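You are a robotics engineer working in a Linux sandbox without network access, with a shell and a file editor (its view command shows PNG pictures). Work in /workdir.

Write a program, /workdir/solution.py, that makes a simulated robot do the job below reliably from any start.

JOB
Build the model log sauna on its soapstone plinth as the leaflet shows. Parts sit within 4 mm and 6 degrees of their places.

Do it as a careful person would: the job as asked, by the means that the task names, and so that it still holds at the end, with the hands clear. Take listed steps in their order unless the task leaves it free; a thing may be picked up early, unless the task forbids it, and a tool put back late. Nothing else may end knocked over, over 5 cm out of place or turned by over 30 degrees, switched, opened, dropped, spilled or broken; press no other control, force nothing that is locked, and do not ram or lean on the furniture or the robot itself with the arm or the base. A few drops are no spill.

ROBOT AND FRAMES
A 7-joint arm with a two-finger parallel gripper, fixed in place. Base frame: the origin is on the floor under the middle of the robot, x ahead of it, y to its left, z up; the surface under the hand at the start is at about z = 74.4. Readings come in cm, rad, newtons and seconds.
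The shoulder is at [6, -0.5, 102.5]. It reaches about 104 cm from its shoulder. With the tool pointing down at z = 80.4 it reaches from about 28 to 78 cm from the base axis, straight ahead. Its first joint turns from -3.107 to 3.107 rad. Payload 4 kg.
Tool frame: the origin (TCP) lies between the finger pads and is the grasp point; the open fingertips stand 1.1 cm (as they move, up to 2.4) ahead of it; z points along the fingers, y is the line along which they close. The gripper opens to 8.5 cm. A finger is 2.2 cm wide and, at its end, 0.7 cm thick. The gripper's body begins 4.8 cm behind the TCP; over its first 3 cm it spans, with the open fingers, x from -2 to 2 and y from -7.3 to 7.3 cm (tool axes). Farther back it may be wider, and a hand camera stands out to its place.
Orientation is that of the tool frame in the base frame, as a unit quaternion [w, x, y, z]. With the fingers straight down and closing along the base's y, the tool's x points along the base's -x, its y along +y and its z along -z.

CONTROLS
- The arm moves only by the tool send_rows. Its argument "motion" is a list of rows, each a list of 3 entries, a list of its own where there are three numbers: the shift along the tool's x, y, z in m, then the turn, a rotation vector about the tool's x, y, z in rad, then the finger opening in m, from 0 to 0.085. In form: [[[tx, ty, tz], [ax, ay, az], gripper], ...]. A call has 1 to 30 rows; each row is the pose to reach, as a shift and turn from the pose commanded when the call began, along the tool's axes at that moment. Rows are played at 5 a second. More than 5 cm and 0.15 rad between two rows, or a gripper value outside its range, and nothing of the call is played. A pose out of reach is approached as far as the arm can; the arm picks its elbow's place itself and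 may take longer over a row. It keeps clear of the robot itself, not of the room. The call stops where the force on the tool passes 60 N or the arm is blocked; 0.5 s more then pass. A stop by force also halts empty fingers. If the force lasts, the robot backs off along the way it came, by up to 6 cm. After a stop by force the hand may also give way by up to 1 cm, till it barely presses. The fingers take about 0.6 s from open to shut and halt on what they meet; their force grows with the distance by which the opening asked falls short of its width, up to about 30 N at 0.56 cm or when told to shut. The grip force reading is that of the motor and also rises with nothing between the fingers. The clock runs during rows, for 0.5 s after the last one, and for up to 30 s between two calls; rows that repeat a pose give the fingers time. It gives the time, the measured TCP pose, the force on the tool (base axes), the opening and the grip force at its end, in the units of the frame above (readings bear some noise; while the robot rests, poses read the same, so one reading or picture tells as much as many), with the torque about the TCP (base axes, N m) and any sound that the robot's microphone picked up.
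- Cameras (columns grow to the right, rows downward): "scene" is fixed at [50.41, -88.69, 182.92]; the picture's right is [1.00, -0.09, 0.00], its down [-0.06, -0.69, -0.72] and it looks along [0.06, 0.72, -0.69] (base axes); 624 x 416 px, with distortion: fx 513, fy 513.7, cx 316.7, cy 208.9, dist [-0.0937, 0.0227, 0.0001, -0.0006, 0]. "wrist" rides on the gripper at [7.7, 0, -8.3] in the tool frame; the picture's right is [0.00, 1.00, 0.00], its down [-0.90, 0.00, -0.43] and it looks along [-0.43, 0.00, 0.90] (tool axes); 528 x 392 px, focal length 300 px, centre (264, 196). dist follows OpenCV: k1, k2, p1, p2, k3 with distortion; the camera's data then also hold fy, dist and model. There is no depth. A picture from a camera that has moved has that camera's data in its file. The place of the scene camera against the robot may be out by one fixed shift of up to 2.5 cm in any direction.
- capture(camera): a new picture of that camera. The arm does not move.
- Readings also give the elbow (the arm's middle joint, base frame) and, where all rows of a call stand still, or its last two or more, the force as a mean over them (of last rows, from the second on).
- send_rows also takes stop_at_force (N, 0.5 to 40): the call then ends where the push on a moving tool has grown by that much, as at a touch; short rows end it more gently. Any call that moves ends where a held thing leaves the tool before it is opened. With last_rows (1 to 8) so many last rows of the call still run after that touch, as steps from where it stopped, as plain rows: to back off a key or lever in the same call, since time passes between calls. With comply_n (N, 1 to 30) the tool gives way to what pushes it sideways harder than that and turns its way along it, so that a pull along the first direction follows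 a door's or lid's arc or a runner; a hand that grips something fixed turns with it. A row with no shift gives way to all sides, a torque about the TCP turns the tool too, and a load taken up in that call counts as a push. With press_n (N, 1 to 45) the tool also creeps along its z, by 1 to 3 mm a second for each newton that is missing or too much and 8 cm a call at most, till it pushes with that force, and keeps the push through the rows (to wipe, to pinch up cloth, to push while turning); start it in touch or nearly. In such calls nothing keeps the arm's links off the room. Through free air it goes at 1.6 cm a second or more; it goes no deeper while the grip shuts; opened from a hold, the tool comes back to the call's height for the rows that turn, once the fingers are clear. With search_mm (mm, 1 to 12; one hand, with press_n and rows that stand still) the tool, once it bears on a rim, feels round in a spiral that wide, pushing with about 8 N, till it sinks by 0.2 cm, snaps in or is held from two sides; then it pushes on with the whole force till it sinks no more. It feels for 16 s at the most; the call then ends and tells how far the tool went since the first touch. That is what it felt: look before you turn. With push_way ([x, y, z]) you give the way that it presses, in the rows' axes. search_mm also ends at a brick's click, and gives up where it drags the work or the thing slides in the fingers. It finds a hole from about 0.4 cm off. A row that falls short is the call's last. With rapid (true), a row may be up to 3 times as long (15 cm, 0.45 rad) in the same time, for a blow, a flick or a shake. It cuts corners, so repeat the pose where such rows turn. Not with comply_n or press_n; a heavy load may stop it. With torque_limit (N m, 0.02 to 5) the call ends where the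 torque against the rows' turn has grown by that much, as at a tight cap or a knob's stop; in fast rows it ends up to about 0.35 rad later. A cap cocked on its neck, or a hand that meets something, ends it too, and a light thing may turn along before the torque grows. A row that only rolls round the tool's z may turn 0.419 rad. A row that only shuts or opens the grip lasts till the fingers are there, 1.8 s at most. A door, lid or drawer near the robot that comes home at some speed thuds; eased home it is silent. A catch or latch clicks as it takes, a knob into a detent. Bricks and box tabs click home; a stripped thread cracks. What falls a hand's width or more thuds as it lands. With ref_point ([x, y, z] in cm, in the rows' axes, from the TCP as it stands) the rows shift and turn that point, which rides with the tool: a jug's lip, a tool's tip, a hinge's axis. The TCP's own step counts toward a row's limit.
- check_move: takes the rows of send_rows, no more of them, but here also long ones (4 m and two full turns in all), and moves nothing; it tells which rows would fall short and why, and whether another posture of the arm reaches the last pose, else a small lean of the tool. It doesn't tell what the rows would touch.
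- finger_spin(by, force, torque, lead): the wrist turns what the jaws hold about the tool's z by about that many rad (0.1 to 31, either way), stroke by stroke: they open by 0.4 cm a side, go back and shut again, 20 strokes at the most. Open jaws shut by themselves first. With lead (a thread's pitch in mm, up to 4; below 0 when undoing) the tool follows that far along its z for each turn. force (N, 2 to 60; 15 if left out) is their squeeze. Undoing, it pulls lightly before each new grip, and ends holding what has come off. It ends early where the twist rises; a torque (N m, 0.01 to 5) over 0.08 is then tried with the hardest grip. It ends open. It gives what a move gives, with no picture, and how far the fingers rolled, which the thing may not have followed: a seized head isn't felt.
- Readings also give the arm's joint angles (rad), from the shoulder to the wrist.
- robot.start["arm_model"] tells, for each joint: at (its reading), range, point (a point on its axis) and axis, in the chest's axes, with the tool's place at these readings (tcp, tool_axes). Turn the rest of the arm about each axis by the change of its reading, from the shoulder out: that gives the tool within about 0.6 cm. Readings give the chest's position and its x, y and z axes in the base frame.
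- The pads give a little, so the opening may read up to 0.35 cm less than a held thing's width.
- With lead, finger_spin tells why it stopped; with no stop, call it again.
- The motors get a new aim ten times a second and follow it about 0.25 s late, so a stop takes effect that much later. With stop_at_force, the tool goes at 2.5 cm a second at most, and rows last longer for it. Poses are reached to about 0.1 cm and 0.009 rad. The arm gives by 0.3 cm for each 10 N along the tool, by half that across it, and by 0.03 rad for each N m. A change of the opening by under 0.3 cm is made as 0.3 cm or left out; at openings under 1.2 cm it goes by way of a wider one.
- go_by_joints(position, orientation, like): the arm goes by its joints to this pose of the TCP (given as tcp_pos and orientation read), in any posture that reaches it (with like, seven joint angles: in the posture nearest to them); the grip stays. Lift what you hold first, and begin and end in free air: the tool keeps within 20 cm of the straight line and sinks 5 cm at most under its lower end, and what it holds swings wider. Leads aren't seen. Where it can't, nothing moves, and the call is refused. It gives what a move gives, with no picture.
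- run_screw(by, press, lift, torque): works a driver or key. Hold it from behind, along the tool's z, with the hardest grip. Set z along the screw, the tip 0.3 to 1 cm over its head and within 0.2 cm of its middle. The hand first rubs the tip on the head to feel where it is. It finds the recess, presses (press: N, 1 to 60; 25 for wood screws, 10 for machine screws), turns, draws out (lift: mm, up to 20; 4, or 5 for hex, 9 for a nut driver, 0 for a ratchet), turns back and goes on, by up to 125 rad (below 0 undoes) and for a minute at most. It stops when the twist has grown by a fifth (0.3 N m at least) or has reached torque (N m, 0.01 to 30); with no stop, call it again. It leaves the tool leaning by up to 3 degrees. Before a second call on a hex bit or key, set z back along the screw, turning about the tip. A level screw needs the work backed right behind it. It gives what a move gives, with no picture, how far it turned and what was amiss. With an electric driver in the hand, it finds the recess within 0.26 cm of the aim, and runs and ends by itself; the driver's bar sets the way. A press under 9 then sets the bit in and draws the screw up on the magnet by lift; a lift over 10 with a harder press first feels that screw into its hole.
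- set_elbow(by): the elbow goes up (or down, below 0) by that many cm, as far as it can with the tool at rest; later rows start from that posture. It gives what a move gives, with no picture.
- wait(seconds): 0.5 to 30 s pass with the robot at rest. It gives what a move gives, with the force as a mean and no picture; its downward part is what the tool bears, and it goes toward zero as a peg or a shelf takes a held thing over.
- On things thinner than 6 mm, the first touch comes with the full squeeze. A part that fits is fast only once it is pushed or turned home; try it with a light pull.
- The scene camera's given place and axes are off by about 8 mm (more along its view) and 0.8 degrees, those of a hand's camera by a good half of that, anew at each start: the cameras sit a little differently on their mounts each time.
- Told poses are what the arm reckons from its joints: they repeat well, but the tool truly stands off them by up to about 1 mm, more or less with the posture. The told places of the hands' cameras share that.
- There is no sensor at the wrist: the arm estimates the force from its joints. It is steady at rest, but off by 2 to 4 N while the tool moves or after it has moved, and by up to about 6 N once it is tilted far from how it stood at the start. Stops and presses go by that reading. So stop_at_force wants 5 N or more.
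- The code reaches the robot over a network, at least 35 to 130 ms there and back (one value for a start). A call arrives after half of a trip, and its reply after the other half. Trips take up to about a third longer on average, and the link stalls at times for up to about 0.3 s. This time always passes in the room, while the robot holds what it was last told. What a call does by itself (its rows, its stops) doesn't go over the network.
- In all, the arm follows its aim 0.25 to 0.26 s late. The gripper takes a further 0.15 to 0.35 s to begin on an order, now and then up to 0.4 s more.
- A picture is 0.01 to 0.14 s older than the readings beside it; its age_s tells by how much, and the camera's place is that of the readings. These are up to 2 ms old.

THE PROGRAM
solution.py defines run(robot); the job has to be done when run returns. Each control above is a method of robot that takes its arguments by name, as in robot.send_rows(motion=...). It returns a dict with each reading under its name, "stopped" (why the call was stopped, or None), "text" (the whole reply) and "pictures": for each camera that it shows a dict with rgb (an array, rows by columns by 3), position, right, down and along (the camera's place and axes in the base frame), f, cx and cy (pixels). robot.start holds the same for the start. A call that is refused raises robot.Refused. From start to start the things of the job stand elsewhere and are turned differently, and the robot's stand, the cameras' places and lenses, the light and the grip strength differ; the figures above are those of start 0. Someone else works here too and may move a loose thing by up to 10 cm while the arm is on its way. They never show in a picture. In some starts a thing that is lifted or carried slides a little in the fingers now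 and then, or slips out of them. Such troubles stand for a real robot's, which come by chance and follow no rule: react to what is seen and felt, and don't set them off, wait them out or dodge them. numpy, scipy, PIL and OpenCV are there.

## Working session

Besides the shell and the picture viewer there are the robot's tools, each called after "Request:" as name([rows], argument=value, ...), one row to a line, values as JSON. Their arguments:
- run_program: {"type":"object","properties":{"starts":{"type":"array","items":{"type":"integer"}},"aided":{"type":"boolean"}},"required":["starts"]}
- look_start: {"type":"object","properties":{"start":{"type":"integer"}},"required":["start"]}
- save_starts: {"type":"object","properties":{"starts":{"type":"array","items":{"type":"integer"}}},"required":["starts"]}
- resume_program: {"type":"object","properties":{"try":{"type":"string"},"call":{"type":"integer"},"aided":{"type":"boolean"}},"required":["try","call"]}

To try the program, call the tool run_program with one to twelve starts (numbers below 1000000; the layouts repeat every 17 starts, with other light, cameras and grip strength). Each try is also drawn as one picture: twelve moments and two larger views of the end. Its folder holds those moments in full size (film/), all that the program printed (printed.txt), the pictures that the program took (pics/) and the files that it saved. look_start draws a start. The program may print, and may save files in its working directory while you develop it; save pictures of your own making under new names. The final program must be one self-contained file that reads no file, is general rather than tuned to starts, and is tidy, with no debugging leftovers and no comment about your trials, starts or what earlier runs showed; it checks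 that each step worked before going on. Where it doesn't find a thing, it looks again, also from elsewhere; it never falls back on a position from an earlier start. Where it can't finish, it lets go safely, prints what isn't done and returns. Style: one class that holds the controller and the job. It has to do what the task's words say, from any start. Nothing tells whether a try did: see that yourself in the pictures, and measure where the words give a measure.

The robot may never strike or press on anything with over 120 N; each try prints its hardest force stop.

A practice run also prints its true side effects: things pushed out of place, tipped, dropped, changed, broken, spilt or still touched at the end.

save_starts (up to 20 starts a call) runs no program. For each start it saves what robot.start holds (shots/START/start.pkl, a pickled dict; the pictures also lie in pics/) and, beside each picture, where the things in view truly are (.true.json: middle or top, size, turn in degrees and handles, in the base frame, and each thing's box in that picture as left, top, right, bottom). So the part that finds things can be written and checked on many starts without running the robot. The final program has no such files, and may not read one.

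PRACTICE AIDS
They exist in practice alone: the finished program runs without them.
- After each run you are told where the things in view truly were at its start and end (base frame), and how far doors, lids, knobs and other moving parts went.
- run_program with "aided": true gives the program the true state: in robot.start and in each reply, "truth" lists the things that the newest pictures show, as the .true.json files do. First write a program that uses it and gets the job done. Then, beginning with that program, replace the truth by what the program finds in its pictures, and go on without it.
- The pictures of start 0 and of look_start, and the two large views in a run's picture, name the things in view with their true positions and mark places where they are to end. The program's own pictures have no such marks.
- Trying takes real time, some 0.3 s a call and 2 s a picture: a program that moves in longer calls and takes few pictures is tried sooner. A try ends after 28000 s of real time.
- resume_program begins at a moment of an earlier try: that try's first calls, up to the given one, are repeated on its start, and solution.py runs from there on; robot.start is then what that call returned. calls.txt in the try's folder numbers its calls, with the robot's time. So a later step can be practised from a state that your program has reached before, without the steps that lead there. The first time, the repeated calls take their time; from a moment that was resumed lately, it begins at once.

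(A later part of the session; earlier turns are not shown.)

```bash
cd /workdir && cat src/d_arm.py src/e_see.py
```

```text
# ---------------------------------------------------------------- controller and job

class SaunaBuilder:
    """Finds the kit with the hand's camera and builds the sauna, part by part."""

    def __init__(self, robot):
        self.robot = robot
        self.note(robot.start)
        self.aim = self.tool                # the pose last commanded
        model = robot.start["arm_model"]
        joints = np.array(model["point"] + [model["tcp"]]) + robot.start["chest position"]
        self.shoulder = np.r_[joints[0, :2], joints[1, 2]]
        self.upper_arm, self.forearm, self.hand_length = np.linalg.norm(np.diff(joints[1::2], axis=0), axis=1)
        self.span = self.upper_arm + self.forearm - 1.1
        self.limits = np.array(model["range"])
        self.grip = min(self.gap, 8.5)      # the opening last asked for
        self.mount_error = np.eye(4)        # of the hand's camera, found by calibrate()
        self.table = 74.4                   # nominal until calibrate() has measured it
        self.palette = None
        self.mat = None                     # outline of the green mat
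        self.plinth = None
        self.loose = []                     # what is known to lie on the mat
        self.built = []                     # what sits on the plinth
        self.held = None                    # the part in the fingers
        self.hold = self.width = None       # its pose in the tool frame and its width between the pads
        self.first_sight = None             # how it looked there when it was gripped

    # ------------------------------------------------------------ arm

    def note(self, reply):
        w, x, y, z = reply["orientation"]
        self.tool = pose(reply["tcp_pos"], Rotation.from_quat([x, y, z, w]).as_matrix())
        self.gap = reply["finger_gap"]
        self.reply = reply

    def wrist(self, T):
        return T[:3, 3] - T[:3, 2] * self.hand_length - self.shoulder

    def joints_for(self, T, margin=0.2):
        """The elbow-up posture for a tool pose, or None where the arm can't take it with ease."""
        w, a, b = self.wrist(T), self.upper_arm, self.forearm
        d = np.linalg.norm(w)
        if not 30 < d <= self.span + 0.3 * (margin < 0.2):
            return None
        base = np.arctan2(w[1], w[0])
        elbow = np.arccos((d * d - a * a - b * b) / (2 * a * b))
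        lift = np.arccos(w[2] / d) - np.arctan2(b * np.sin(elbow), a + b * np.cos(elbow))
        R = inv(pose(turn=(0, 0, base)) @ pose(turn=(0, lift + elbow, 0))) @ T
        q = np.array([base, lift, 0, elbow, -np.arctan2(R[1, 2], R[0, 2]), np.arccos(np.clip(R[2, 2], -1, 1)),
                      np.arctan2(R[2, 1], R[2, 0])])
        easy = q[5] > margin and abs(q[4]) < 2.2 - margin
        return q if easy and np.all((q > self.limits[:, 0] + margin) & (q < self.limits[:, 1] - margin)) else None

    def drawn_in(self, T, radius=np.inf):
        """T, shifted level toward the shoulder till the wrist is within reach and within that radius."""
        w = self.wrist(T)
        out = np.hypot(w[0], w[1])
        excess = max(0, out - min(radius, np.sqrt((self.span - 0.05) ** 2 - w[2] ** 2)))
        return pose((*(-w[:2] * excess / out), 0)) @ T

    def bearing(self, point):
        return np.degrees(np.arctan2(*(np.asarray(point)[:2] - self.shoulder[:2])[::-1]))

    @staticmethod
    def line(A, B, step=3.0):
        length, angle = apart(A, B)
        count = int(max(length / step, angle / 8.3)) + 1
        return [between(A, B, (i + 1) / count) for i in range(count)]

    def swing(self, A, B):
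        """Poses from A to B round the robot's axis, the hand rolling the way that its last joint allows."""
        def parameters(T):
            w = self.wrist(T)
            base = np.arctan2(w[1], w[0])
            R = pose(turn=(0, 0, -base)) @ T
            tilt = np.cross((0, 0, -1), R[:3, 2])
            tilt *= np.arccos(np.clip(-R[2, 2], -1, 1)) / max(np.linalg.norm(tilt), 1e-9)
            return np.array([base, np.hypot(w[0], w[1]), T[2, 3], *tilt[:2], heading(pose(turn=-tilt) @ R)])

        def tool(base, out, z, tilt_x, tilt_y, roll):
            T = pose(turn=(0, 0, base)) @ pose((out, 0, 0), (tilt_x, tilt_y, 0)) @ spin("z", roll) @ spin("x", 180)
            T[:3, 3] = *(self.shoulder + T[:3, 3] + T[:3, 2] * self.hand_length)[:2], z
            return self.drawn_in(T)

        a, b = parameters(A), parameters(B)
        rough = [tool(*v) for v in np.linspace(a, b, 9)]
        length, angle = 8 * np.max([apart(p, q) for p, q in zip(rough, rough[1:])], axis=0)
        time = np.linspace(0, 1, int(max(length / 3.2, angle / 5.8)) + 3)[1:-1]
        return [tool(*(a + (b - a) * s)) for s in time - 0.06 * np.sin(2 * np.pi * time)] + [B]

    def play(self, path, **options):
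        """Sends the tool through these poses. False where the robot stopped it on the way."""
        for first in range(0, len(path), 30):
            back, poses = inv(self.aim), path[first:first + 30]
            rows = [[(T[:3, 3] / 100).tolist(), rotvec(T).tolist(), self.grip / 100] for T in (back @ T for T in poses)]
            self.note(self.robot.send_rows(motion=rows, **options))
            short, askew = apart(self.tool, poses[-1])
            if self.reply["stopped"] or short > 0.5 or askew > 2 or "ound" in self.reply["text"]: self.trace("  play", "%.2f %.1f" % (short, askew), self.reply["text"][:400].replace("\n", " | "))  #D
            self.aim = self.tool if self.reply["stopped"] or short > 0.6 or askew > 2.5 else poses[-1]
            if self.reply["stopped"]:
                return False
        return True

    def move(self, T, step=3.0, **options):
        return self.play(self.line(self.aim, T, step), **options)

    def settle(self, T):
        """Goes to T and rests there; a miss that stays is taken out of the commanded pose."""
        for _ in range(4):
            if not self.play(self.line(self.aim, T, 1.0) + [T] * 3):
                return
            short, askew = apart(self.tool, T)
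            self.trace("  settle %.3f %.2f" % (short, askew))  #D
            if short < 0.065 and askew < 0.4:
                return
            self.aim = between(self.aim, self.tool, 0.7)

        self.grip = float(np.clip(opening, 0, 8.5))
        self.play([self.aim] * 2)

    def things(self):
        return self.loose + self.built + ([self.plinth] if self.plinth else [])

    def room(self, shape, T, cap, without=None):
        """Free room between a solid at T and the things on the table, told up to cap."""
        corners = apply(T, shape.corners)
        room = cap
        for thing in self.things():
            other = apply(thing.pose, thing.shape.corners)
            if thing is not without and (other.min(0) - cap < corners.max(0)).all() \
                    and (other.max(0) + cap > corners.min(0)).all():
                room = min(room, room_between(shape, T, thing.shape, thing.pose, cap))
        return room

    def headroom(self, shape, T):
        return apply(T, shape.corners)[:, 2].min() - self.table

    def is_clear(self, T, margin):
        """Whether the forearm, the hand and what it holds keep that margin from everything."""
        wrist = self.wrist(T)
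        forearm = pose(self.shoulder + wrist, Rotation.align_vectors([-wrist], [[1, 0, 0]])[0].as_matrix())
        solids = [(hand_shape(round(max(self.gap, self.grip), 1)), T), (FOREARM, forearm)]
        solids += [(self.held.shape, T @ self.hold)] if self.held else []
        return all(min(self.headroom(*solid), self.room(*solid, margin)) >= margin for solid in solids)

    def travel(self, T):
        """Takes the hand to T, over whatever stands on the way."""
        path = [self.aim] + self.swing(self.aim, T)
        needed = [P[2, 3] + next((up for up in range(36) if self.is_clear(self.drawn_in(raised(P, up)), 1.8)), 36)
                  for P in path]
        index = np.arange(len(path))
        heights = (needed - 2.5 * (np.abs(index[:, None] - index) - 1).clip(0)).max(1)
        stops = [self.drawn_in(raised(P, z - P[2, 3])) for P, z in zip(path, heights)]
        stops = [self.aim, stops[0], *stops, stops[-1], T, T, T]
        return self.play([P for A, B in zip(stops, stops[1:]) for P in self.line(A, B, 4.8)])

    def jump(self, T):
        """Goes by the joints, which also puts the elbow back on top."""
        x, y, z, w = Rotation.from_matrix(T[:3, :3]).as_quat().tolist()
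        self.note(self.robot.go_by_joints(position=T[:3, 3].tolist(), orientation=[w, x, y, z],
                                          like=self.joints_for(T, 0.05).tolist()))
        self.aim = self.tool

    @staticmethod
    def aimed(target, side, lean, way):
        """Tool pose whose camera, on that side (degrees) of the hand, faces the target from so far."""
        T = spin("z", side) @ spin("x", 180) @ spin("y", lean)
        T[:3, 3] = np.asarray(target) - apply(T @ MOUNT, (0, 0, way))
        return T

    # ------------------------------------------------------------ seeing

    def prepare(self, views):
        for view in views:
            view.camera = view.told @ self.mount_error
            classify(view, self.palette)
        return views

    def look(self):
        view = read_picture(self.robot.capture(camera="wrist")["pictures"]["wrist"], self.gap)
        self.snapshot(view)  #D
        return self.prepare([view])[0]

    def look_at(self, point, side=0, lean=25, way=45):
        """A view of a point; side turns the camera from the outer side of the hand. None if there is no room."""
        for more in (0, 6, 12, 20, 30):
            T = self.aimed(point, self.bearing(point) + side, lean + more, way)
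            if self.joints_for(T) is not None and self.is_clear(T, 2) and self.travel(T):
                return self.look()
        return None

    def outline_mat(self, views):
        corner, size = self.shoulder[:2] - 120, (int(240 / CELL),) * 2
        votes = table_votes(views, corner, size, self.table)
        patches, count = ndimage.label(grown(grown(votes[MAT] > 0.5 * votes.sum(0), -3), 3))
        if not count:
            return None
        sizes = np.bincount(patches.ravel())[1:]
        cells = np.argwhere(np.isin(patches, 1 + np.flatnonzero(sizes > 0.05 * sizes.max())))
        return cv2.convexHull(np.float32(corner + CELL * cells[:, ::-1]))[:, 0]

    def detect(self, views, kinds, known=(), rough=False):
        """What lies on the mat besides the known things. What is none of these kinds comes back as a lump."""
        corner = self.mat.min(0)
        size = tuple(int(n) for n in (self.mat.max(0) - corner) / CELL)
        open_cells = grown(filled(size, [(self.mat - corner) / CELL]), -3)
        found, fresh, votes = [], list(known), None
        while True:
            if votes is None or any(t.shape.high[2] > 7 for t in fresh):
                votes = table_votes(views, corner, size, self.table + 0.9, [*known, *found])
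            open_cells &= ~grown(filled(size, [(footprint(t.shape, t.pose) - corner) / CELL for t in fresh]), 2)
            taken = open_cells & (votes[MAT] < 0.2 * votes.sum(0))
            patches, count = ndimage.label(grown(grown(taken, -2), 2))
            sizes = np.bincount(patches.ravel())[1:] * CELL ** 2
            if not count or sizes.max() < 2.5:
                return found
            window = ndimage.find_objects(patches)[sizes.argmax()]
            blob = patches[window] == sizes.argmax() + 1
            origin = corner + CELL * np.array([window[1].start, window[0].start])
            colours = votes[:, window[0], window[1]][:, blob].sum(1)
            thing = self.explain(blob, origin, colours / colours.sum(), views, kinds, [*known, *found], rough)
            fresh = [thing] if thing else []
            if not thing:
                open_cells[window] &= ~blob
                thing = self.lump(origin + CELL * np.argwhere(blob)[:, ::-1])
            found.append(thing)

    def lump(self, cells):
        centre, sides, angle = cv2.minAreaRect(np.float32(cells))
        height = np.clip(1.3 * min(sides), 2.5, 29 if max(sides) > 30 else 8)
        shape = solid([box(sides[0] / 2 + 0.1, sides[1] / 2 + 0.1, (0, height))])
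        return thing_of("lump", pose((*centre, self.table)) @ spin("z", angle), shape)

    def explain(self, blob, origin, colours, views, kinds, others, rough):
        """The part that accounts best for a patch of the map, or None."""
        others = [t for t in others if t.kind != "lump"]
        guesses = []
        for kind in kinds:
            shape = SHAPES[kind]
            for rest in shape.rests[:1 if shape.colour == "stone" else None]:
                area = cv2.contourArea(footprint(shape, rest))
                if blob.sum() * CELL ** 2 * colours[TINTS[shape.colour]].sum() > 0.35 * area:
                    score, T = placement(blob, origin, shape, rest)
                    if score > 0.3:
                        guesses.append((score * area, kind, raised(T, self.table)))
        best, most, largest = None, 0, 0
        for area, kind, T in sorted(guesses, key=lambda guess: -guess[0]):
            if area < 0.5 * largest:
                break
            shape, tried = SHAPES[kind], []
            middle = pose(apply(T, shape.middle))
            near = best_views(views, middle[:3, 3], 3)
            squat = min(cv2.minAreaRect(footprint(shape, T))[1]) > 0.7 * max(cv2.minAreaRect(footprint(shape, T))[1])
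            for turn in range(0, 360, 90 if squat else 180):
                thing = thing_of(kind, middle @ spin("z", turn) @ inv(middle) @ T)
                if not near or any(misfit(shape, thing.pose, other)[1] < 1 for other in tried):
                    continue
                tried.append(thing.pose)
                if rough:
                    support = fit(thing, near[:1], (), (0, 1, 2, 5), (12, 8, 4), (4, 3, 2))
                else:
                    support = fit(thing, near, others, FLAT, (10, 6, 3), (2, 2))
                areas = coverage(thing, near[:1] if rough else near)
                merit = (areas[TINTS[shape.colour]].sum() - 4 * areas[MAT]) / len(near) * support ** 2
                merit *= 1.15 if T[2, 2] > 0.99 else 1
                thing.support, thing.wrong = support, areas[MAT] / areas.sum()  #D
                if getattr(self, "verbose", 0): self.trace("guess", kind, T[:2, 3].round(), np.round(T[2, :3]), turn, "%.2f %.3f %.1f" % (support, thing.wrong, merit), areas.round())  #D
                if support > 0.4 and colours_match(thing, areas) and merit > most and apart(thing.pose, tried[-1])[0] < 4 \
                        and all(room_between(shape, thing.pose, t.shape, t.pose, 0) > -0.4 for t in others):
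                    best, most, largest = thing, merit, max(largest, area)
        return best

    def solve_mount(self, views):
        """Fits the plinth and the camera's seat on the hand together; the plinth gives the table's height."""
        support = fit(self.plinth, views, (), (0, 1, 2, 5), (20, 14, 10, 6, 4), (4, 3, 3, 2, 2, 2), mount=True)
        self.mount_error = inv(views[0].told) @ views[0].camera
        self.table = self.plinth.pose[2, 3]
        return support

    def sweep(self):
        """Views from above of as much of the mat as the hand can get over."""
        spots = [(*(self.shoulder + apply(spin("z", angle), (radius, 0, 0)))[:2], self.table)
                 for radius, step in ((36, 34), (58, 22), (80, 17)) for angle in np.arange(-7, 8) * step if abs(angle) < 125]
        views = [self.look()]
        while True:
            self.mat = self.outline_mat(views)
            if self.mat is None:
                wanted = [spot for spot in spots if abs(self.bearing(spot)) < 70]
            else:
                wanted = [spot for spot in spots if cv2.pointPolygonTest(self.mat, spot[:2], True) > -3]
            if not wanted:
                return views
            spot = min(wanted, key=lambda at: np.linalg.norm(at[:2] - views[-1].camera[:2, 3]))
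            spots.remove(spot)
            views += filter(None, [self.look_at(spot)])

    def survey(self):
        """Finds the plinth and the loose things, and calibrates the camera on the plinth."""
        self.palette = palette_of([read_picture(self.robot.start["pictures"]["wrist"], self.gap)])
        self.move(self.drawn_in(raised(self.aim, max(0, self.table + 34 - self.aim[2, 3]))))
        T = self.aimed((*self.aim[:2, 3], self.table), self.bearing(self.aim[:2, 3]), 25, 45)
        self.jump(self.drawn_in(T))
        views = self.sweep()
        self.palette = palette_of(views)
        self.prepare(views)
        plinths = [t for t in self.detect(views, ["plinth"], rough=True) if t.kind == "plinth"]
        self.plinth = plinths[0]
        middle = self.plinth.pose[:3, 3] + (0, 0, FLOOR)
        self.solve_mount(best_views(views, middle, 8))
        self.loose = self.detect(self.prepare(views), ["leaflet", "roof"], [self.plinth], rough=True)
        sides = ((-150, 5, 25), (-75, -10, 25), (0, 25, 27), (75, 0, 25), (150, -10, 25))
        close = list(filter(None, [self.look_at(middle, *side) for side in sides]))
        support = self.solve_mount(close + best_views(views, middle, 8))
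        self.trace("survey", len(views), len(close), "%.2f" % support, self.plinth.pose[:3, 3])  #D
        self.take_stock(self.prepare(views + close))

    def confirm(self, thing, views):
        """Whether a loose thing is about where it was thought to be; if so, its pose is brought up to date."""
        trial = thing_of(thing.kind, thing.pose)
        others = [t for t in self.things() if t is not thing and t.kind != "lump"]
        support = fit(trial, views, others, FLAT, (8, 4), (3, 2, 2))
        self.trace("  confirm", thing.kind, "%.2f" % support, "%.2f %.1f" % apart(trial.pose, thing.pose), coverage(trial, views).round())  #D
        if support < 0.42 or not colours_match(trial, coverage(trial, views)) or apart(trial.pose, thing.pose)[0] > 0.6:
            return False
        thing.pose = trial.pose
        return True

    def take_stock(self, views=None):
        """Lists what lies on the mat, with closer looks at whatever doesn't agree with the kit."""
        views = views or self.sweep()
        due = Counter(kind for _, kind, _ in leaflet_steps()[len(self.built):]) + Counter(["leaflet"])
        for sides in ((-50, 50), (0, 140), ()):
            self.loose = self.detect(views, list(due), [self.plinth, *self.built])
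            seen = Counter(t.kind for t in self.loose)
            self.trace("stock", len(views), "miss", dict(due - seen), "extra", dict(seen - due), [(t.kind, t.pose[:3, 3], t.pose[2, :3]) for t in self.loose if t.kind == "lump" or not upright(t)])  #D
            doubtful = [t for t in self.loose if t.kind in seen - due and due - seen or not upright(t)]
            if not doubtful:
                return
            for thing, side in itertools.product(doubtful[:7], sides):
                views += filter(None, [self.look_at(apply(thing.pose, thing.shape.middle), side, 5, 27)])

    def fit_held(self, view, hold, sweeps=()):
        part = thing_of(self.held.kind, view.tool @ hold)
        support = hunt(part, [view], (), (0, 1, 2, 4, 5), view.tool @ pose((0, 0, 1.4)), sweeps)
        return inv(view.tool) @ part.pose, support

    def check_hold(self, view):
        """Follows the held part where it has slid or swung in the fingers. False if it can't be made out."""
        before, at_first = self.first_sight
        now, support = self.fit_held(view, before)
        if support < 0.88 * at_first:
            slides = [pose((x, 0, 0)) for x in np.arange(-1.5, 1.6, 0.3)]
            sags = [pose((0, 0, z)) @ spin("y", a) for z in (0, 0.6) for a in (-14, -7, 0, 7, 14)]
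            now, support = self.fit_held(view, before, [slides, sags, slides[3:-3]])
        corners = [pixels(view, apply(view.tool @ hold, self.held.shape.corners)) for hold in (before, now)]
        moved = np.linalg.norm(corners[0] - corners[1], axis=1)[framed(view, corners[0])]
        self.trace("  hold %.2f/%.2f" % (support, at_first), "px %.1f" % np.percentile(moved, 80), apply(now @ inv(before), (0, 0, 1.4)) - (0, 0, 1.4), np.degrees(rotvec(now @ inv(before))), self.gap)  #D
        known = support > 0.65 * at_first
        if known and np.percentile(moved, 80) > 1.3:
            self.trace("SLID")  #D
            self.hold = now @ inv(before) @ self.hold
            self.first_sight = now, at_first
        self.held.pose = view.tool @ self.hold
        return known
```

```bash
cd /workdir && cat src/f_plan.py src/g_job.py src/z_run.py; cat dev.py dev2.py show.py; ls runs
```

```text
    # ------------------------------------------------------------ planning

    def grasps(self, part):
        """Ways of gripping a part that the arm can reach, the plainest first.

        The hand leans about its closing axis. For a far part it may also come askew or tilted,
        so that the closing pads turn the part to themselves.
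        """
        tilts = (0, -12, 12, -24, 24, -36, 36) if part.kind == "gable" else (0, -12, 12)
        skews = (0, -15, 15, -30, 30, -45, 45) if part.shape.colour == "wood" else (0, -12, 12)
        ways = itertools.product(pinches(part.kind), (1, -1), range(-55, 56, 5), skews, tilts)
        ways = [(way[0][0] + abs(way[2]) / 20 + abs(way[3]) / 10 + abs(way[4]) / 6 + 2 * any(way[3:]), way) for way in ways]
        for cost, ((_, point, axis, width, bite), side, lean, skew, tilt) in sorted(ways, key=lambda way: way[0]):
            y = side * part.pose[:3, axis]
            if abs(y[2]) > 0.7:
                continue
            z = unit(y * y[2] - (0, 0, 1))
            square = pose(apply(part.pose, point), np.c_[np.cross(y, z), y, z])
            pads = square @ spin("z", skew) @ spin("x", tilt)
            T = pads @ spin("y", lean) @ pose((0, 0, bite - fingertip(width)))
            if self.joints_for(T) is None:
                continue
            slant = np.radians(max(abs(skew), abs(tilt)))
            least = (width + 3.6 * np.sin(slant)) / np.cos(slant)
            low = min(self.headroom(hand_shape(round(gap, 1)), T) for gap in (width, least + 1))
            T = pose(pads[:3, 2] * max(0, 0.3 - low) / pads[2, 2]) @ T
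            turned = pads @ inv(square) @ part.pose
            if low > 0.1 - bite:
                yield SimpleNamespace(part=part, cost=cost, tool=T, way_in=pads[:3, 2], width=width, least=least,
                                      hold=inv(T) @ turned, turned=turned)

    def tightness(self, grasp):
        """Chooses the opening for a grasp and tells what its lack of room costs."""
        options = []
        for spare, cost in ((1.6, 0), (0.9, 0.3)):
            gap = round(min(grasp.least + spare, 8.5), 1)
            room = min(self.room(hand_shape(gap), pose(-back * grasp.way_in) @ grasp.tool, 0.6, grasp.part)
                       for back in (0, 2.5))
            options.append((cost + 3 * (0.6 - room) + 20 * max(0, 0.1 - room), gap))
        cost, grasp.opening = min(options)
        if apart(grasp.turned, grasp.part.pose)[1] > 1:
            swept = [between(grasp.part.pose, grasp.turned, share) for share in (0.3, 0.65, 1)]
            cost += 10 * (0.5 - min(self.room(grasp.part.shape, T, 0.5, grasp.part) for T in swept))
        return cost

    def seating(self, part, hold, width, goal):
        """The cost and the part's pose for the best way to set it, held so, on goal."""
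        best = np.inf, None
        for same in part.shape.same:
            T = goal @ same @ inv(hold)
            joints = self.joints_for(T) if T[2, 2] < -0.5 else None
            if joints is not None and self.joints_for(raised(T, 7)) is not None:
                hands = [hand_shape(round(width + spare, 1)) for spare in (0, RELEASE)]
                room = min(min(self.room(hand, T, 0.5, part), self.headroom(hand, T) + 0.2) for hand in hands)
                cost = 6 * (0.5 - room) + 0.1 * abs(joints[6])
                if room > 0.05 and cost < best[0]:
                    best = cost, same
        return best

    def choose(self, parts, goal):
        """The best grasp on any of these parts for getting it to goal, or None."""
        best, least = None, 30
        for part in parts:
            for grasp in self.grasps(part):
                if grasp.cost >= least:
                    break
                cost = grasp.cost + self.tightness(grasp)
                if cost < least:
                    cost += min(self.seating(part, grasp.hold, grasp.width, goal)[0], 5)
                if cost < least:
                    best, least = grasp, cost
        if best: self.trace("choose", best.part.kind, best.part.pose[:3, 3], "cost %.2f %.2f" % (best.cost, least), best.opening, best.hold[:3, 3], best.tool[:3, 2])  #D
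        return best

    def free_spot(self):
        """An upright pose on a clear, near part of the mat on which the held part can be set, or None."""
        part, spots = self.held, []
        now = self.aim @ self.hold
        for radius, angle, turn in itertools.product(range(42, 70, 4), range(-60, 61, 4), range(-90, 91, 30)):
            at = self.shoulder + apply(spin("z", self.bearing(now[:3, 3]) + angle), (radius, 0, 0))
            T = pose((*at[:2], self.table)) @ spin("z", heading(now) + angle + turn)
            spots.append((np.linalg.norm(at[:2] - now[:2, 3]) + abs(turn) / 6, T))
        spots.sort(key=lambda spot: spot[0])
        for margin, (_, T) in itertools.product((3, 1.5), spots):
            if all(cv2.pointPolygonTest(self.mat, p.tolist(), True) > margin for p in footprint(part.shape, T)) \
                    and self.room(part.shape, T, margin) >= margin and self.seating(part, self.hold, self.width, T)[0] < 2:
                return T
        return None

    # ------------------------------------------------------------ handling

    def holding(self):
        if self.held and self.gap < self.width - 0.6:
            self.trace("LOST", self.held.kind, self.tool[:3, 3], self.gap)  #D
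            self.held = None
        return self.held is not None

    def rise(self, by):
        T = self.drawn_in(raised(self.aim, by))
        self.play(self.line(self.aim, T, 1.5) + [T])

    def take(self, grasp):
        """Looks at a part from close by, grips it and lifts it."""
        part, before = grasp.part, grasp.part.pose
        self.grip = grasp.opening
        over = self.drawn_in(raised(pose(-4 * grasp.tool[:3, 2]) @ grasp.tool, 9 if part.kind == "roof" else 5))
        if not self.travel(over) or not self.confirm(part, [self.look()]):
            return False
        T = part.pose @ inv(before) @ grasp.tool
        above = self.drawn_in(pose(-3.5 * grasp.way_in) @ T)
        if not (self.move(above, 2.0) and self.play(self.line(above, T, 1.0) + [T], stop_at_force=8)):
            self.move(over)
            return False
        self.trace("  at", (inv(T) @ self.tool)[:3, 3], "%.1f" % apart(T, self.tool)[1], np.array(self.reply["joint angles"]))  #D
        self.set_grip(grasp.width - 1.1)
        self.trace("  gap", self.gap, self.reply["grip_force"], self.reply["wrist_force"])  #D
        if abs(self.gap - grasp.width) > 0.55:
            self.set_grip(grasp.opening)
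            self.move(above)
            return False
        self.loose.remove(part)
        self.held, self.width = part, grasp.width
        view = self.look()
        part.pose = T @ grasp.hold
        support = fit(part, [view], self.things(), FLAT, edges=(8, 5, 3, 2))
        self.hold = inv(view.tool) @ part.pose
        self.first_sight = self.fit_held(view, self.hold)
        self.trace("  gripped %.2f %.2f" % (support, self.first_sight[1]), apply(self.hold @ inv(grasp.hold), (0, 0, 1.4)) - (0, 0, 1.4), np.degrees(rotvec(self.hold @ inv(grasp.hold))))  #D
        self.rise(4.5)
        return self.holding()

    def set_down(self, target, nudges):
        """Lowers the held part to target and lets go; where it catches on something, the next nudge is tried."""
        part = self.held
        target = target @ self.seating(part, self.hold, self.width, target)[1]
        entry = next(up for up in np.arange(0.6, 40, 0.15) if self.room(part.shape, raised(target, up), 0.3) >= 0.3)
        lead_in = pose((0.2 * (part.kind == "stub log"), 0, 0))     # keeps a stub off the top of the door's jamb
        self.travel(raised(target @ inv(self.hold), entry + 1.6))
        for nudge in nudges:
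            if not self.holding() or not self.check_hold(self.look()):
                return False
            goal = pose(self.aim[:3, :2] @ nudge * (1, 1, 0)) @ target
            T = goal @ inv(self.hold)
            self.settle(raised(goal @ lead_in @ inv(self.hold), entry))
            bend = raised(self.aim, -min(0.9, entry / 2))
            free = self.play(self.line(self.aim, bend, 0.25) + self.line(bend, T, 0.4) + [T], stop_at_force=7)
            self.trace("  down", free, self.tool[:3, 3] - T[:3, 3], "%.2f" % apart(T, self.tool)[1], self.reply["wrist_force"])  #D
            if not self.holding():
                return False
            self.check_hold(self.look())
            high = np.abs(apply(part.pose, part.shape.corners) - apply(target, part.shape.corners))[:, 2].max()
            self.trace("  seat %.2f" % high, (inv(target) @ part.pose)[:3, 3])  #D
            if high < 0.33:
                self.let_go()
                return True
            self.rise(T[2, 3] + entry + 1 - self.aim[2, 3])
        return False

    def let_go(self):
        self.set_grip(self.width + RELEASE)
        self.held = None
        self.move(raised(self.aim, 3), 1.0)
        self.rise(6)

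    def sits(self, part, target):
        """Whether the part just let go of is seen at its place."""
        part.pose = target
        support = fit(part, [self.look()], self.things(), FLAT, edges=(5, 3, 2, 2))
        off, askew = misfit(part.shape, part.pose, target)
        self.trace("  placed", part.kind, "%.2f %.2f %.1f" % (support, off, askew))  #D
        return support > 0.45 and off < 0.3 and askew < 5

    def add(self, kind, seat):
        """One go at putting a part of this kind on its seat."""
        target = self.built[-1].pose @ pose((0, 0, SOCKET_FLOOR)) if kind == "chimney" else self.plinth.pose @ seat
        grasp = self.choose([t for t in self.loose if t.kind == kind], target)
        if grasp and self.take(grasp):
            part = self.held
            if grasp.cost < 2 and self.seating(part, self.hold, self.width, target)[1] is not None \
                    and self.set_down(target, NUDGES) and self.sits(part, target):
                part.pose = part.pose if kind == "roof" else target
                self.built.append(part)
                return True
            if self.holding():
                spot = self.free_spot()
                self.trace("  park", spot[:3, 3])  #D
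                if self.set_down(spot, NUDGES[:3]) and self.sits(part, spot):
                    self.loose.append(part)
                    return False
        if self.holding(): raise RuntimeError("still holding")  #D
        self.grip = 8.5
        self.take_stock()
        return False

    def build(self):
        self.survey()
        for step, kind, seat in leaflet_steps():
            if not any(self.add(kind, seat) for _ in range(3)):
                print(f"Not done: the {kind} of step {step} and all that follows it.")
                return
        self.rise(10)


def run(robot):
    SaunaBuilder(robot).build()
import pickle,sys,glob,time,os
for f in sorted(glob.glob('/workdir/src/[a-c]*.py')): exec(compile(open(f).read(),f,'exec'))
from mont import mont
from sv import load
np.set_printoptions(precision=3,suppress=True,linewidth=200)
PAL=np.array([[0,0,0],[0,140,0],[0,200,255],[0,0,255],[90,60,60],[230,230,230]],np.uint8)
def rgb_of(v): return v.rgb[:,:,::-1] if hasattr(v,'rgb') else np.uint8(((v.soft/16)**2).clip(0,255))[:,:,::-1]
def draw(v,things,focus=None,size=620,pad=15):
    U=[pixels(v,apply(t.pose,visible_edges(t,v,things)[:,:3])) if t.shape.colour else np.zeros((0,2)) for t in things]
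    x0,y0,x1,y1=0,0,528,392
    if focus is not None and len(U[focus]):
        uv=U[focus];x0,y0=np.maximum(uv.min(0)-pad,0).astype(int);x1,y1=(uv.max(0)+pad).astype(int)
    a=rgb_of(v)[y0:y1,x0:x1];s=min(size/a.shape[1],size*.75/a.shape[0]);a=cv2.resize(a,None,fx=s,fy=s,interpolation=cv2.INTER_CUBIC)
    for u in U:
        for p in u: cv2.circle(a,tuple(np.round(((p-[x0,y0]+.5)*s-.5)*8).astype(int)),6,(255,0,255),-1,cv2.LINE_AA,3)
    return a
from dev import *
exec(compile(''.join(open(f).read() for f in sorted(glob.glob('/workdir/src/[d-y]*.py'))),'cls','exec'))
SaunaBuilder.trace=lambda self,*a: print(*a) if getattr(self,'verbose',0) else None
def builder(S): return SaunaBuilder(SimpleNamespace(start=S))
def ready(s):
    L,S=load(s);V=[read_picture(l['pic'],l['gap']) for l in L];b=builder(S)
    b.mount_error,P=pickle.load(open('/workdir/cal.pkl','rb'))[s];b.plinth=thing_of('plinth',P);b.table=P[2,3]
    b.palette=palette_of(V[:12]);b.prepare(V);b.mat=b.outline_mat(V[:12]);return b,V,S
def onz(v,uv,z):
    r=v.camera[:3,:3]@np.r_[(np.array(uv)-v.centre)/v.f,1];return v.camera[:3,3]+r*(z-v.camera[2,3])/r[2]
import tools
def restore(b, st):
    un = lambda p: p and thing_of(p[0], p[1], p[2] and solid(p[2]))
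    for k in ('grip', 'mount_error', 'palette', 'table', 'mat', 'hold', 'width','gap'): setattr(b, k, st[k])
    b.plinth = un(st['plinth']); b.held = un(st['held']); b.loose = [un(p) for p in st['loose']]; b.built = [un(p) for p in st['built']]
_S0=None
@functools.cache
def snaps(run): return pickle.load(open(rundir(run)+'/snaps.pkl','rb'))[0]
def rundir(run): return sorted(glob.glob('/workdir/runs/*'+str(run)+'*' if '_' in str(run) else '/workdir/runs/*_start%s'%run))[-1]
def at(run,n,state=None):
    global _S0
    if _S0 is None: _S0=pickle.load(open('/workdir/shots/0/start.pkl','rb'))
    b=builder(_S0);st=snaps(run)[n];restore(b,snaps(run)[state or n]);b.gap=st['gap']
    p=tools.loadpic(sorted(glob.glob(rundir(run)+'/pics/*_wrist.png'),key=lambda f:int(f.split('/')[-1].split('_')[0]))[list(snaps(run)).index(n)-len(snaps(run))]);v=read_picture(p,st['gap']);v.rgb=p['rgb']
    b.aim=b.tool=v.tool
    return b,b.prepare([v])[0]
# show.py RUN cols size overlay n1 n2 ...
from dev2 import *
run,cols,size,ov=sys.argv[1],int(sys.argv[2]),int(sys.argv[3]),int(sys.argv[4]);ims=[]
for n in map(int,sys.argv[5:]):
    b,v=at(run,n);T=b.things() if ov==2 else []
    if b.held and ov: b.held.pose=v.tool@b.hold;T=T+[b.held]
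    a=draw(v,T,None,size);cv2.putText(a,str(n),(3,16),0,.55,(255,255,0),1);ims.append(a)
mont(ims,'v/m.png',cols)
002_start4
003_start4
005_start30
006_start102
006_start103
006_start104
006_start105
006_start106
006_start107
006_start108
006_start109
006_start110
007_start111
007_start112
007_start113
007_start114
007_start115
007_start116
007_start117
007_start118
008_start104
009_start104
010_start102
010_start103
010_start105
010_start110
```

```bash
cd /workdir && ls runs/010_start105 && cut -c1-200 runs/010_start105/trace.txt | grep -v settle | head -150
```

```text
calls.txt
film
film.png
pics
printed.txt
snaps.pkl
solution.py
trace.txt
  40 survey 14 5 0.71 [50.06 34.49 74.05]
  40 stock 19 miss {} extra {} []
  40 choose stove [46.47 16.12 74.05] cost 0.00 0.02 4.4 [-0.   -0.    3.57] [ 0.  0. -1.]
  43   confirm stove 0.63 0.07 1.7 [0. 0. 0. 0. 9. 3.]
  45   at [-0.23 -0.08  0.11] 0.6 [ 0.51  0.69  0.2   1.9  -0.25  0.58  0.23]
  46   gap 2.8 21.4 [-0.9, -0.4, -0.2]
  47   gripped 0.51 0.47 [ 0.17  0.03 -0.1 ] [-0.47  0.28 -0.13]
  50   hold 0.69/0.47 px 0.6 [-0.02 -0.02  0.04] [ 0.   -0.31  0.21] 2.8
  55   down True [-0.03  0.02  0.01] 0.36 [-1.8, -2.5, 0.0]
  56   hold 0.69/0.47 px 3.4 [ 0.29 -0.05 -0.26] [ 0.    0.12 -0.3 ] 2.8
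  56 SLID
  56   seat 0.29 [ 0.12 -0.28  0.28]
  60   placed stove 0.67 0.04 0.7
  60 choose door [55.41 16.8  74.05] cost 0.00 0.14 2.8 [-0.    0.    6.63] [ 0.  0. -1.]
  62   confirm door 0.75 0.04 0.4 [ 0.  0.  0. 10.  5.  9.]
  64   at [ 0.03 -0.07  0.07] 0.6 [ 0.54  0.78  0.36  1.56 -0.35  0.87 -0.32]
  65   gap 1.2 22.8 [-0.4, -0.8, 1.5]
  66   gripped 0.67 0.62 [-0.03 -0.13 -0.06] [-0.29  0.48  2.65]
  69   hold 0.53/0.62 px 1.7 [-0.03 -0.04  0.04] [ 0.   -0.22  0.91] 1.2
  69 SLID
  73   play 0.86 0.3 time: 153.2 | tcp_pos: [47.02, 31.07, 82.91] | orientation: [-0.005, 0.942, -0.335, -0.002] | wrist_force: [-2.4, -0.4, 1.8] | moment: [0.02, -0.29, -0.07] | finger_gap: 1.2 | gri
  73   down False [0.07 0.08 0.85] 0.33 [-2.4, -0.4, 1.8]
  74   hold 0.51/0.62 px 3.1 [-0.    0.07 -0.03] [ 0.    0.42 -1.58] 1.2
  74 SLID
  74   seat 0.93 [-0.04 -0.04  0.9 ]
  76   hold 0.66/0.62 px 5.7 [ 0.02 -0.13  0.01] [ 0.01 -0.48  2.97] 1.2
  76 SLID
  79   play 1.06 0.5 time: 159.7 | tcp_pos: [46.96, 30.91, 83.11] | orientation: [-0.007, 0.947, -0.322, 0.0] | wrist_force: [-0.3, -0.6, -0.3] | moment: [0.32, -0.12, 0.0] | finger_gap: 1.2 | grip_fo
  79   down False [-0.05  0.04  1.06] 0.46 [-0.3, -0.6, -0.3]
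  80   hold 0.63/0.62 px 0.4 [ 0.   -0.   -0.02] [ 0.   -0.19  0.08] 1.2
  80   seat 1.13 [-0.03 -0.09  1.11]
  82   hold 0.60/0.62 px 0.3 [-0.   -0.   -0.01] [-0.   -0.03  0.12] 1.2
  87   play 0.96 0.6 time: 169.0 | tcp_pos: [46.93, 31.04, 83.0] | orientation: [-0.007, 0.946, -0.324, 0.001] | wrist_force: [-0.4, -1.6, -1.0] | moment: [0.31, -0.27, -0.05] | finger_gap: 1.2 | grip
  87   down False [0.13 0.01 0.95] 0.58 [-0.4, -1.6, -1.0]
  88   hold 0.53/0.62 px 4.0 [-0.07  0.08  0.01] [-0.01  1.23 -1.95] 1.2
  88 SLID
  88   seat 1.06 [ 0.   -0.1   0.97]
  90   hold 0.62/0.62 px 2.0 [-0.03 -0.04 -0.01] [-0.02  0.67  0.86] 1.2
  90 SLID
  93   play 1.02 0.2 time: 175.6 | tcp_pos: [46.96, 30.72, 83.09] | orientation: [-0.007, 0.944, -0.33, -0.016] | wrist_force: [0.2, -1.2, -2.2] | moment: [0.09, 0.09, -0.02] | finger_gap: 1.2 | grip_
  93   down False [-0.   -0.06  1.02] 0.20 [0.2, -1.2, -2.2]
  94   hold 0.66/0.62 px 6.7 [ 0.02  0.15 -0.03] [-0.03 -1.91 -3.42] 1.2
  94 SLID
  94   seat 1.20 [0.1  0.32 1.08]
  96   hold 0.66/0.62 px 2.9 [-0.02 -0.07  0.01] [ 0.   -0.33  1.55] 1.2
  96 SLID
 100   down True [-0.03 -0.05  0.03] 0.34 [-2.1, -2.4, 1.9]
 101   hold 0.55/0.62 px 2.7 [ 0.03  0.07 -0.03] [-0.    0.58 -1.21] 1.2
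 101 SLID
 101   seat 0.18 [-0.05 -0.04  0.11]
 105   placed door 0.80 0.02 1.2
 105 choose short log [26.56 43.38 74.05] cost 0.00 0.00 3.4 [0.   0.   2.92] [ 0.  0. -1.]
 107   confirm short log 0.74 0.08 0.2 [ 0.  0. 29.  0.  0.  0.]
 109   at [-0.17 -0.05 -0.06] 0.2 [ 1.41  0.79  0.45  1.74 -0.49  0.72 -1.53]
 110   gap 1.79 22.3 [-2.3, -0.5, 1.1]
 111   gripped 0.73 0.76 [ 0.18 -0.03  0.06] [0.06 0.12 0.07]
 114   hold 0.82/0.76 px 0.7 [-0.01  0.01  0.05] [-0.   -0.57 -0.04] 1.79
 117   down True [-0.03  0.05 -0.02] 0.22 [-1.6, -1.4, 1.3]
 118   hold 0.83/0.76 px 0.5 [-0.01  0.01  0.03] [ 0.   -0.41 -0.04] 1.79
 118   seat 0.03 [-0.   -0.1  -0.03]
 122   placed short log 0.83 0.03 0.1
 122 choose short log [39.69 50.32 74.05] cost 0.92 2.62 3.4 [2.29 0.   2.53] [ 0.17 -0.01 -0.98]
 124   confirm short log 0.74 0.01 0.2 [ 0.  0. 32.  0.  0.  0.]
 126   at [-0.    0.02  0.03] 0.4 [ 0.85  0.99 -0.36  1.27  0.59  0.92  1.66]
 127   gap 1.79 22.6 [0.0, -0.8, 1.1]
 128   gripped 0.64 0.70 [ 0.   -0.02 -0.  ] [-0.13 -0.16 -0.44]
 132   hold 0.74/0.70 px 0.8 [-0.02  0.01  0.05] [ 0.   -0.21  0.11] 1.79
 135   down True [0.01 0.01 0.01] 0.13 [-1.2, -3.0, 0.4]
 136   hold 0.75/0.70 px 1.1 [-0.    0.    0.03] [ 0.   -0.03  0.22] 1.79
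 136   seat 0.02 [0.02 0.02 0.02]
 140   placed short log 0.72 0.04 0.5
 140 choose stub log [65.04 42.46 74.05] cost 1.04 2.66 3.4 [ 1.74 -0.    2.56] [-0.02  0.26 -0.97]
 143   confirm stub log 0.67 0.06 0.2 [ 0.  0. 16.  0.  0.  0.]
 145   at [ 0.02  0.02 -0.02] 0.4 [ 0.64  1.23  0.39  0.69 -0.65  1.2  -1.81]
 146   gap 1.79 22.7 [-1.2, -2.8, -0.3]
 147   gripped 0.66 0.79 [-0.01 -0.02  0.01] [0.2  0.16 0.29]
 151   hold 0.73/0.79 px 0.3 [-0.    0.01  0.01] [ 0.   -0.07 -0.14] 1.79
 154   down True [-0.05  0.02  0.01] 0.31 [-0.8, -1.1, -0.3]
 155   hold 0.72/0.79 px 0.4 [-0.    0.01  0.02] [ 0.    0.22 -0.1 ] 1.79
 155   seat 0.04 [ 0.07  0.01 -0.01]
 159   placed stub log 0.73 0.05 0.4
 159 choose stub log [36.89 28.93 74.05] cost 1.04 2.64 3.4 [ 1.74 -0.    2.56] [-0.16  0.2  -0.97]
 162   confirm stub log 0.70 0.04 0.1 [ 0.  0. 15.  0.  1.  0.]
 164   at [-0.01  0.05 -0.02] 0.3 [ 0.75  0.71  0.24  1.94 -0.71  0.67 -0.85]
 165   gap 1.79 22.4 [-0.7, -1.7, 0.6]
 166   gripped 0.61 0.77 [ 0.03 -0.04  0.06] [ 0.19  0.19 -0.03]
 169   hold 0.71/0.77 px 0.4 [-0.03  0.    0.04] [ 0.   -0.28  0.02] 1.79
 171   down True [0.03 0.14 0.  ] 0.28 [-0.2, -0.9, 2.2]
 172   hold 0.75/0.77 px 0.3 [-0.02  0.    0.02] [-0.   -0.25  0.02] 1.79
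 172   seat 0.06 [-0.06  0.13  0.04]
 176   placed stub log 0.75 0.14 0.4
 176 choose long log [35.63 66.34 74.05] cost 0.48 0.63 3.4 [2.4  0.   2.92] [ 0.  0. -1.]
 179   confirm long log 0.70 0.08 0.1 [ 0.  0. 39.  0.  0.  0.]
 181   at [ 0.08 -0.01 -0.15] 0.4 [ 1.09  1.33 -0.17  0.38  0.16  1.43  1.26]
 182   gap 1.79 22.7 [-1.8, -0.3, -0.3]
 183   gripped 0.60 0.60 [-0.07 -0.01  0.12] [-0.07 -0.31  0.29]
 187   hold 0.71/0.60 px 1.6 [-0.    0.    0.08] [-0.    0.06 -0.07] 1.79
 187 SLID
 191   down True [-0.04 -0.   -0.04] 0.32 [-1.2, -1.4, 0.0]
 192   hold 0.73/0.60 px 0.3 [-0.   -0.   -0.01] [-0.    0.21 -0.05] 1.79
 192   seat 0.03 [-0.   -0.02 -0.02]
 196   placed long log 0.74 0.05 0.1
 196 choose short log [11.01 50.02 74.05] cost 0.00 0.00 3.4 [-0.    0.    2.92] [ 0.  0. -1.]
 198   confirm short log 0.71 0.03 0.1 [ 0.  0. 29.  0.  0.  0.]
 200   at [-0.12 -0.07 -0.14] 0.5 [ 1.73  0.82  0.43  1.66 -0.46  0.76 -2.01]
 201   gap 1.79 23.3 [-1.3, -1.7, 2.0]
 202   gripped 0.79 0.84 [ 0.1  -0.03  0.15] [ 0.09  0.28 -0.01]
 205   hold 0.84/0.84 px 0.8 [-0.01  0.01  0.04] [ 0.   -0.57  0.01] 1.79
 210   down True [-0.04 -0.06 -0.01] 0.61 [-1.8, -2.6, 0.9]
 211   hold 0.81/0.84 px 0.8 [-0.    0.01  0.03] [ 0.   -0.51  0.  ] 1.79
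 211   seat 0.04 [0.04 0.04 0.01]
 215   placed short log 0.75 0.09 0.1
 215 choose short log [24.91 35.53 74.05] cost 0.00 0.81 3.4 [0.   0.   2.92] [ 0.  0. -1.]
 217   confirm short log 0.70 0.05 0.4 [ 0.  0. 29.  0.  0.  0.]
 219   at [0.05 0.11 0.12] 0.5 [ 1.22  0.66  0.19  2.01 -0.23  0.49 -1.15]
 220   gap 1.79 22.5 [-0.3, 0.6, 1.6]
 221   gripped 0.77 0.76 [-0.06 -0.01 -0.1 ] [-0.   -0.43  0.02]
 224   hold 0.79/0.76 px 0.8 [-0.01  0.01  0.03] [-0.   -0.55 -0.01] 1.79
 228   down True [ 0.02 -0.03 -0.  ] 0.24 [-1.8, -0.8, 1.7]
 229   hold 0.76/0.76 px 0.8 [-0.    0.01  0.03] [-0.   -0.49  0.01] 1.79
 229   seat 0.05 [ 0.03 -0.02  0.04]
 233   placed short log 0.76 0.03 0.1
 233 choose stub log [51.09 53.58 74.05] cost 0.29 1.34 3.4 [-1.45  0.    2.92] [ 0.  0. -1.]
 235   confirm stub log 0.70 0.05 0.1 [ 0.  0. 15.  0.  0.  0.]
 237   at [-0.02  0.01 -0.07] 0.2 [ 0.78  1.24 -0.42  0.65  0.41  1.3   1.88]
 238   gap 1.79 22.7 [1.1, -1.6, 1.5]
 239   gripped 0.68 0.80 [ 0.02 -0.03  0.1 ] [ 0.09 -0.16 -0.24]
 243   hold 0.81/0.80 px 0.6 [-0.06  0.    0.1 ] [ 0.   -0.66  0.  ] 1.79
 246   down True [-0.05  0.01 -0.02] 0.30 [-0.4, 0.2, 2.1]
 247   hold 0.58/0.80 px 0.5 [-0.01 -0.    0.03] [ 0.   -0.18 -0.02] 1.79
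 247   seat 0.02 [ 0.05 -0.01 -0.  ]
 251   placed stub log 0.81 0.01 0.4
 251 choose stub log [26.29 68.49 74.05] cost 0.29 8.46 2.7 [ 1.45 -0.    2.92] [ 0.  0. -1.]
 253   confirm stub log 0.78 0.04 0.3 [ 0.  0. 15.  0.  0.  0.]
 255   at [-0.02  0.05  0.  ] 0.4 [ 1.35  1.34  0.32  0.38 -0.31  1.45 -1.92]
 256   gap 1.79 22.7 [-2.0, 1.1, 0.0]
 257   gripped 0.61 0.78 [ 0.05 -0.02  0.02] [ 0.21 -0.04 -0.23]
 260   hold 0.69/0.78 px 0.6 [-0.02 -0.    0.04] [-0.   -0.43  0.17] 1.79
 262   down True [ 0.05 -0.   -0.01] 0.29 [0.4, -0.8, 0.2]
 263   hold 0.76/0.78 px 0.5 [-0.02 -0.    0.02] [ 0.   -0.5   0.15] 1.79
 263   seat 0.02 [0.05 0.06 0.02]
 267   placed stub log 0.74 0.02 0.1
 267 choose long log [22.69 60.27 74.05] cost 0.00 0.44 2.7 [-0.    0.    2.92] [ 0.  0. -1.]
 269   confirm long log 0.77 0.06 0.0 [ 0.  0. 40.  0.  0.  0.]
 271   at [ 0.01  0.11 -0.01] 0.3 [ 1.43  1.03  0.3   1.12 -0.3   1.04 -1.76]
 272   gap 1.79 23.4 [-1.4, 0.4, 2.6]
 273   gripped 0.78 0.71 [-0.01 -0.02  0.04] [0.05 0.14 0.18]
 276   hold 0.66/0.71 px 0.8 [0.   0.   0.06] [ 0.  -0.2 -0. ] 1.79
 278   down True [ 0.02  0.01 -0.01] 0.20 [-1.7, -0.8, 0.0]
 279   hold 0.67/0.71 px 0.8 [0.   0.   0.04] [ 0.    0.02 -0.04] 1.79
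```

```bash
cd /workdir && cut -c1-160 runs/010_start105/trace.txt | grep -v settle | tail -75; python3 show.py 105 3 528 1 47 50 56 66 69 74 76 88 94
```

```text
 354   at [-0.03 -0.02  0.05] 0.1 [ 1.32  1.11  0.24  0.91 -0.24  1.14 -1.97]
 355   gap 1.79 22.7 [-1.0, -2.2, 1.2]
 356   gripped 0.66 0.72 [ 0.03 -0.02 -0.01] [-0.12 -0.04  0.15]
 359   hold 0.77/0.72 px 0.3 [-0.    0.    0.02] [-0.   -0.18 -0.02] 1.79
 362   down True [ 0.   -0.   -0.04] 0.35 [0.5, 0.6, -0.5]
 363   hold 0.78/0.72 px 0.2 [-0.    0.    0.02] [-0.   -0.13 -0.03] 1.79
 363   seat 0.05 [-0.02 -0.02 -0.03]
 367   placed long log 0.69 0.06 0.2
 367 choose gable [71.13 -1.23 74.05] cost 0.00 0.00 3.4 [0.   0.   5.22] [ 0.  0. -1.]
 369   confirm gable 0.88 0.08 0.2 [ 0.  0. 31.  0.  0.  0.]
 371   at [ 0.    0.04 -0.02] 0.2 [ 0.03  1.05  0.12  0.95 -0.11  1.15 -0.24]
 372   gap 1.79 22.5 [-2.0, -1.1, 0.1]
 373   gripped 0.81 0.89 [-0.03 -0.    0.06] [ 0.01  0.01 -0.09]
 376   hold 0.81/0.89 px 0.5 [-0.   -0.01 -0.  ] [-0.   -0.15  0.08] 1.79
 381   down True [ 0.  0. -0.] 0.05 [-0.6, -0.8, -0.3]
 382   hold 0.89/0.89 px 0.3 [-0.01 -0.   -0.01] [ 0.   -0.06  0.07] 1.79
 382   seat 0.01 [-0.03 -0.03 -0.  ]
 386   placed gable 0.88 0.07 0.2
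 386 choose gable [65.84 23.74 74.05] cost 0.00 0.03 3.4 [ 0.   -0.    5.22] [ 0.  0. -1.]
 388   confirm gable 0.76 0.10 0.2 [ 0.  0. 31.  0.  0.  0.]
 390   at [ 0.03 -0.08 -0.05] 0.1 [ 0.39  1.03  0.02  0.98 -0.02  1.12 -0.18]
 391   gap 1.79 23.3 [0.1, -1.7, -0.6]
 392   gripped 0.75 0.79 [-0.08 -0.01  0.07] [0.02 0.01 0.04]
 395   hold 0.81/0.79 px 0.3 [-0.01 -0.    0.02] [-0.    0.05 -0.04] 1.79
 397   down True [-0.01  0.06 -0.  ] 0.24 [-2.4, 0.4, -0.6]
 398   hold 0.82/0.79 px 0.3 [-0.01 -0.    0.01] [-0.    0.06 -0.06] 1.79
 398   seat 0.03 [ 0.04  0.04 -0.01]
 402   placed gable 0.79 0.08 0.0
 402 choose roof [81.32 11.8  74.05] cost 1.25 1.36 4.6 [2.92 0.   7.31] [ 0.23 -0.36 -0.91]
 404   confirm roof 0.84 0.06 0.1 [  0.   0.   0.   0. 280.  10.]
 406   at [ 0.    0.06 -0.06] 0.3 [ 0.31  1.31 -0.13  0.36  0.56  1.38  1.73]
 407   gap 2.97 22.8 [-1.8, -0.1, -0.7]
 408   gripped 0.69 0.74 [-0.11 -0.01  0.1 ] [-0.02 -0.15  0.12]
 412   hold 0.75/0.74 px 0.3 [-0.04  0.    0.03] [-0.   -0.05  0.05] 2.97
 414   down True [-0.02  0.05  0.05] 0.23 [-1.1, -0.8, -1.5]
 415   hold 0.74/0.74 px 0.3 [-0.03 -0.    0.02] [-0.   -0.03  0.06] 2.97
 415   seat 0.08 [-0.03  0.02  0.04]
 419   placed roof 0.53 0.17 0.2
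 419 choose chimney [40.12 22.24 74.05] cost 0.00 0.02 4.3 [0.   0.   5.27] [ 0.  0. -1.]
 421   confirm chimney 0.69 0.09 1.6 [ 0.  0.  0.  2. 10.  0.]
 423   at [ 0.02 -0.05 -0.03] 0.2 [ 0.73  0.61  0.22  1.98 -0.23  0.58 -2.21]
 424   gap 2.69 21.6 [-0.6, -1.2, 2.4]
 425   gripped 0.33 0.46 [-0.02  0.02  0.06] [ 0.08 -0.14  0.25]
 429   hold 0.38/0.46 px 0.4 [-0.01  0.01  0.04] [-0.   -0.29 -0.  ] 2.69
 432   play 0.87 0.2 time: 749.5 | tcp_pos: [50.21, 34.44, 97.38] | orientation: [0.0, 0.914, 0.405, 0.001] | wrist_force: [-1.0, 0.6, -0.2] | moment: [-0.37, -
 432   down False [ 0.01 -0.    0.87] 0.20 [-1.0, 0.6, -0.2]
 433   hold 0.37/0.46 px 0.4 [-0.01  0.01  0.04] [ 0.   -0.31  0.13] 2.69
 433   seat 0.87 [ 0.   -0.01  0.86]
 435   hold 0.40/0.46 px 0.4 [-0.01  0.    0.04] [ 0.   -0.25  0.16] 2.69
 437   play 0.90 0.2 time: 754.3 | tcp_pos: [50.32, 34.55, 97.41] | orientation: [-0.001, 0.914, 0.405, 0.002] | wrist_force: [-1.2, 0.5, 0.1] | moment: [-0.1, 
 437   down False [0.03 0.01 0.9 ] 0.24 [-1.2, 0.5, 0.1]
 438   hold 0.38/0.46 px 0.4 [-0.    0.01  0.02] [ 0.   -0.24  0.07] 2.69
 438   seat 0.92 [-0.18 -0.01  0.91]
 440   hold 0.38/0.46 px 0.4 [0.   0.01 0.02] [ 0.   -0.33  0.19] 2.69
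 442   play 0.88 0.2 time: 759.0 | tcp_pos: [50.13, 34.39, 97.39] | orientation: [-0.001, 0.914, 0.405, 0.002] | wrist_force: [-0.1, 0.8, -0.5] | moment: [-0.22
 442   down False [0.01 0.04 0.88] 0.24 [-0.1, 0.8, -0.5]
 443   hold 0.36/0.46 px 0.8 [ 0.04  0.02 -0.05] [-0.   -0.25 -0.13] 2.69
 443   seat 0.90 [ 0.09 -0.06  0.89]
 445   hold 0.38/0.46 px 0.4 [ 0.01  0.01 -0.01] [-0.   -0.44 -0.05] 2.69
 449   play 0.90 0.4 time: 766.5 | tcp_pos: [50.26, 34.34, 97.41] | orientation: [-0.003, 0.913, 0.408, 0.002] | wrist_force: [-1.2, 0.8, 1.0] | moment: [-0.3, 
 449   down False [-0.04 -0.02  0.9 ] 0.40 [-1.2, 0.8, 1.0]
 450   hold 0.37/0.46 px 0.4 [ 0.02  0.01 -0.02] [ 0.   -0.32 -0.05] 2.69
 450   seat 0.91 [-0.02  0.07  0.9 ]
 452   hold 0.40/0.46 px 0.4 [ 0.01  0.01 -0.01] [ 0.   -0.43 -0.08] 2.69
 454   down True [ 0.02 -0.01 -0.02] 0.13 [-1.1, -1.2, 0.2]
 455   hold 0.53/0.46 px 48.5 [1.7  0.13 0.62] [ -0.11 -20.58  -0.59] 2.69
 455 SLID
 455   seat 1.14 [-0.37  0.01 -0.39]
 457   hold 0.68/0.46 px 20.1 [-0.95 -0.18  2.69] [  0.35 -14.65   0.82] 2.69
 457 SLID
 461   down True [0.05 0.   0.02] 0.26 [-1.2, -1.3, -0.3]
 462   hold 0.50/0.46 px 1.3 [-0.16  0.05  0.2 ] [-0.    0.45 -0.22] 2.69
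 462 SLID
 462   seat 0.22 [-0.33  0.16 -0.21]
 466   placed chimney 0.88 0.24 1.4Traceback (most recent call last):
  File "/workdir/show.py", line 6, in <module>
    if b.held and ov: b.held.pose=v.tool@b.hold;T=T+[b.held]
                                  ~~~~~~^~~~~~~
ValueError: matmul: Input operand 1 does not have enough dimensions (has 0, gufunc core with signature (n?,k),(k,m?)->(n?,m?) requires 1)
```

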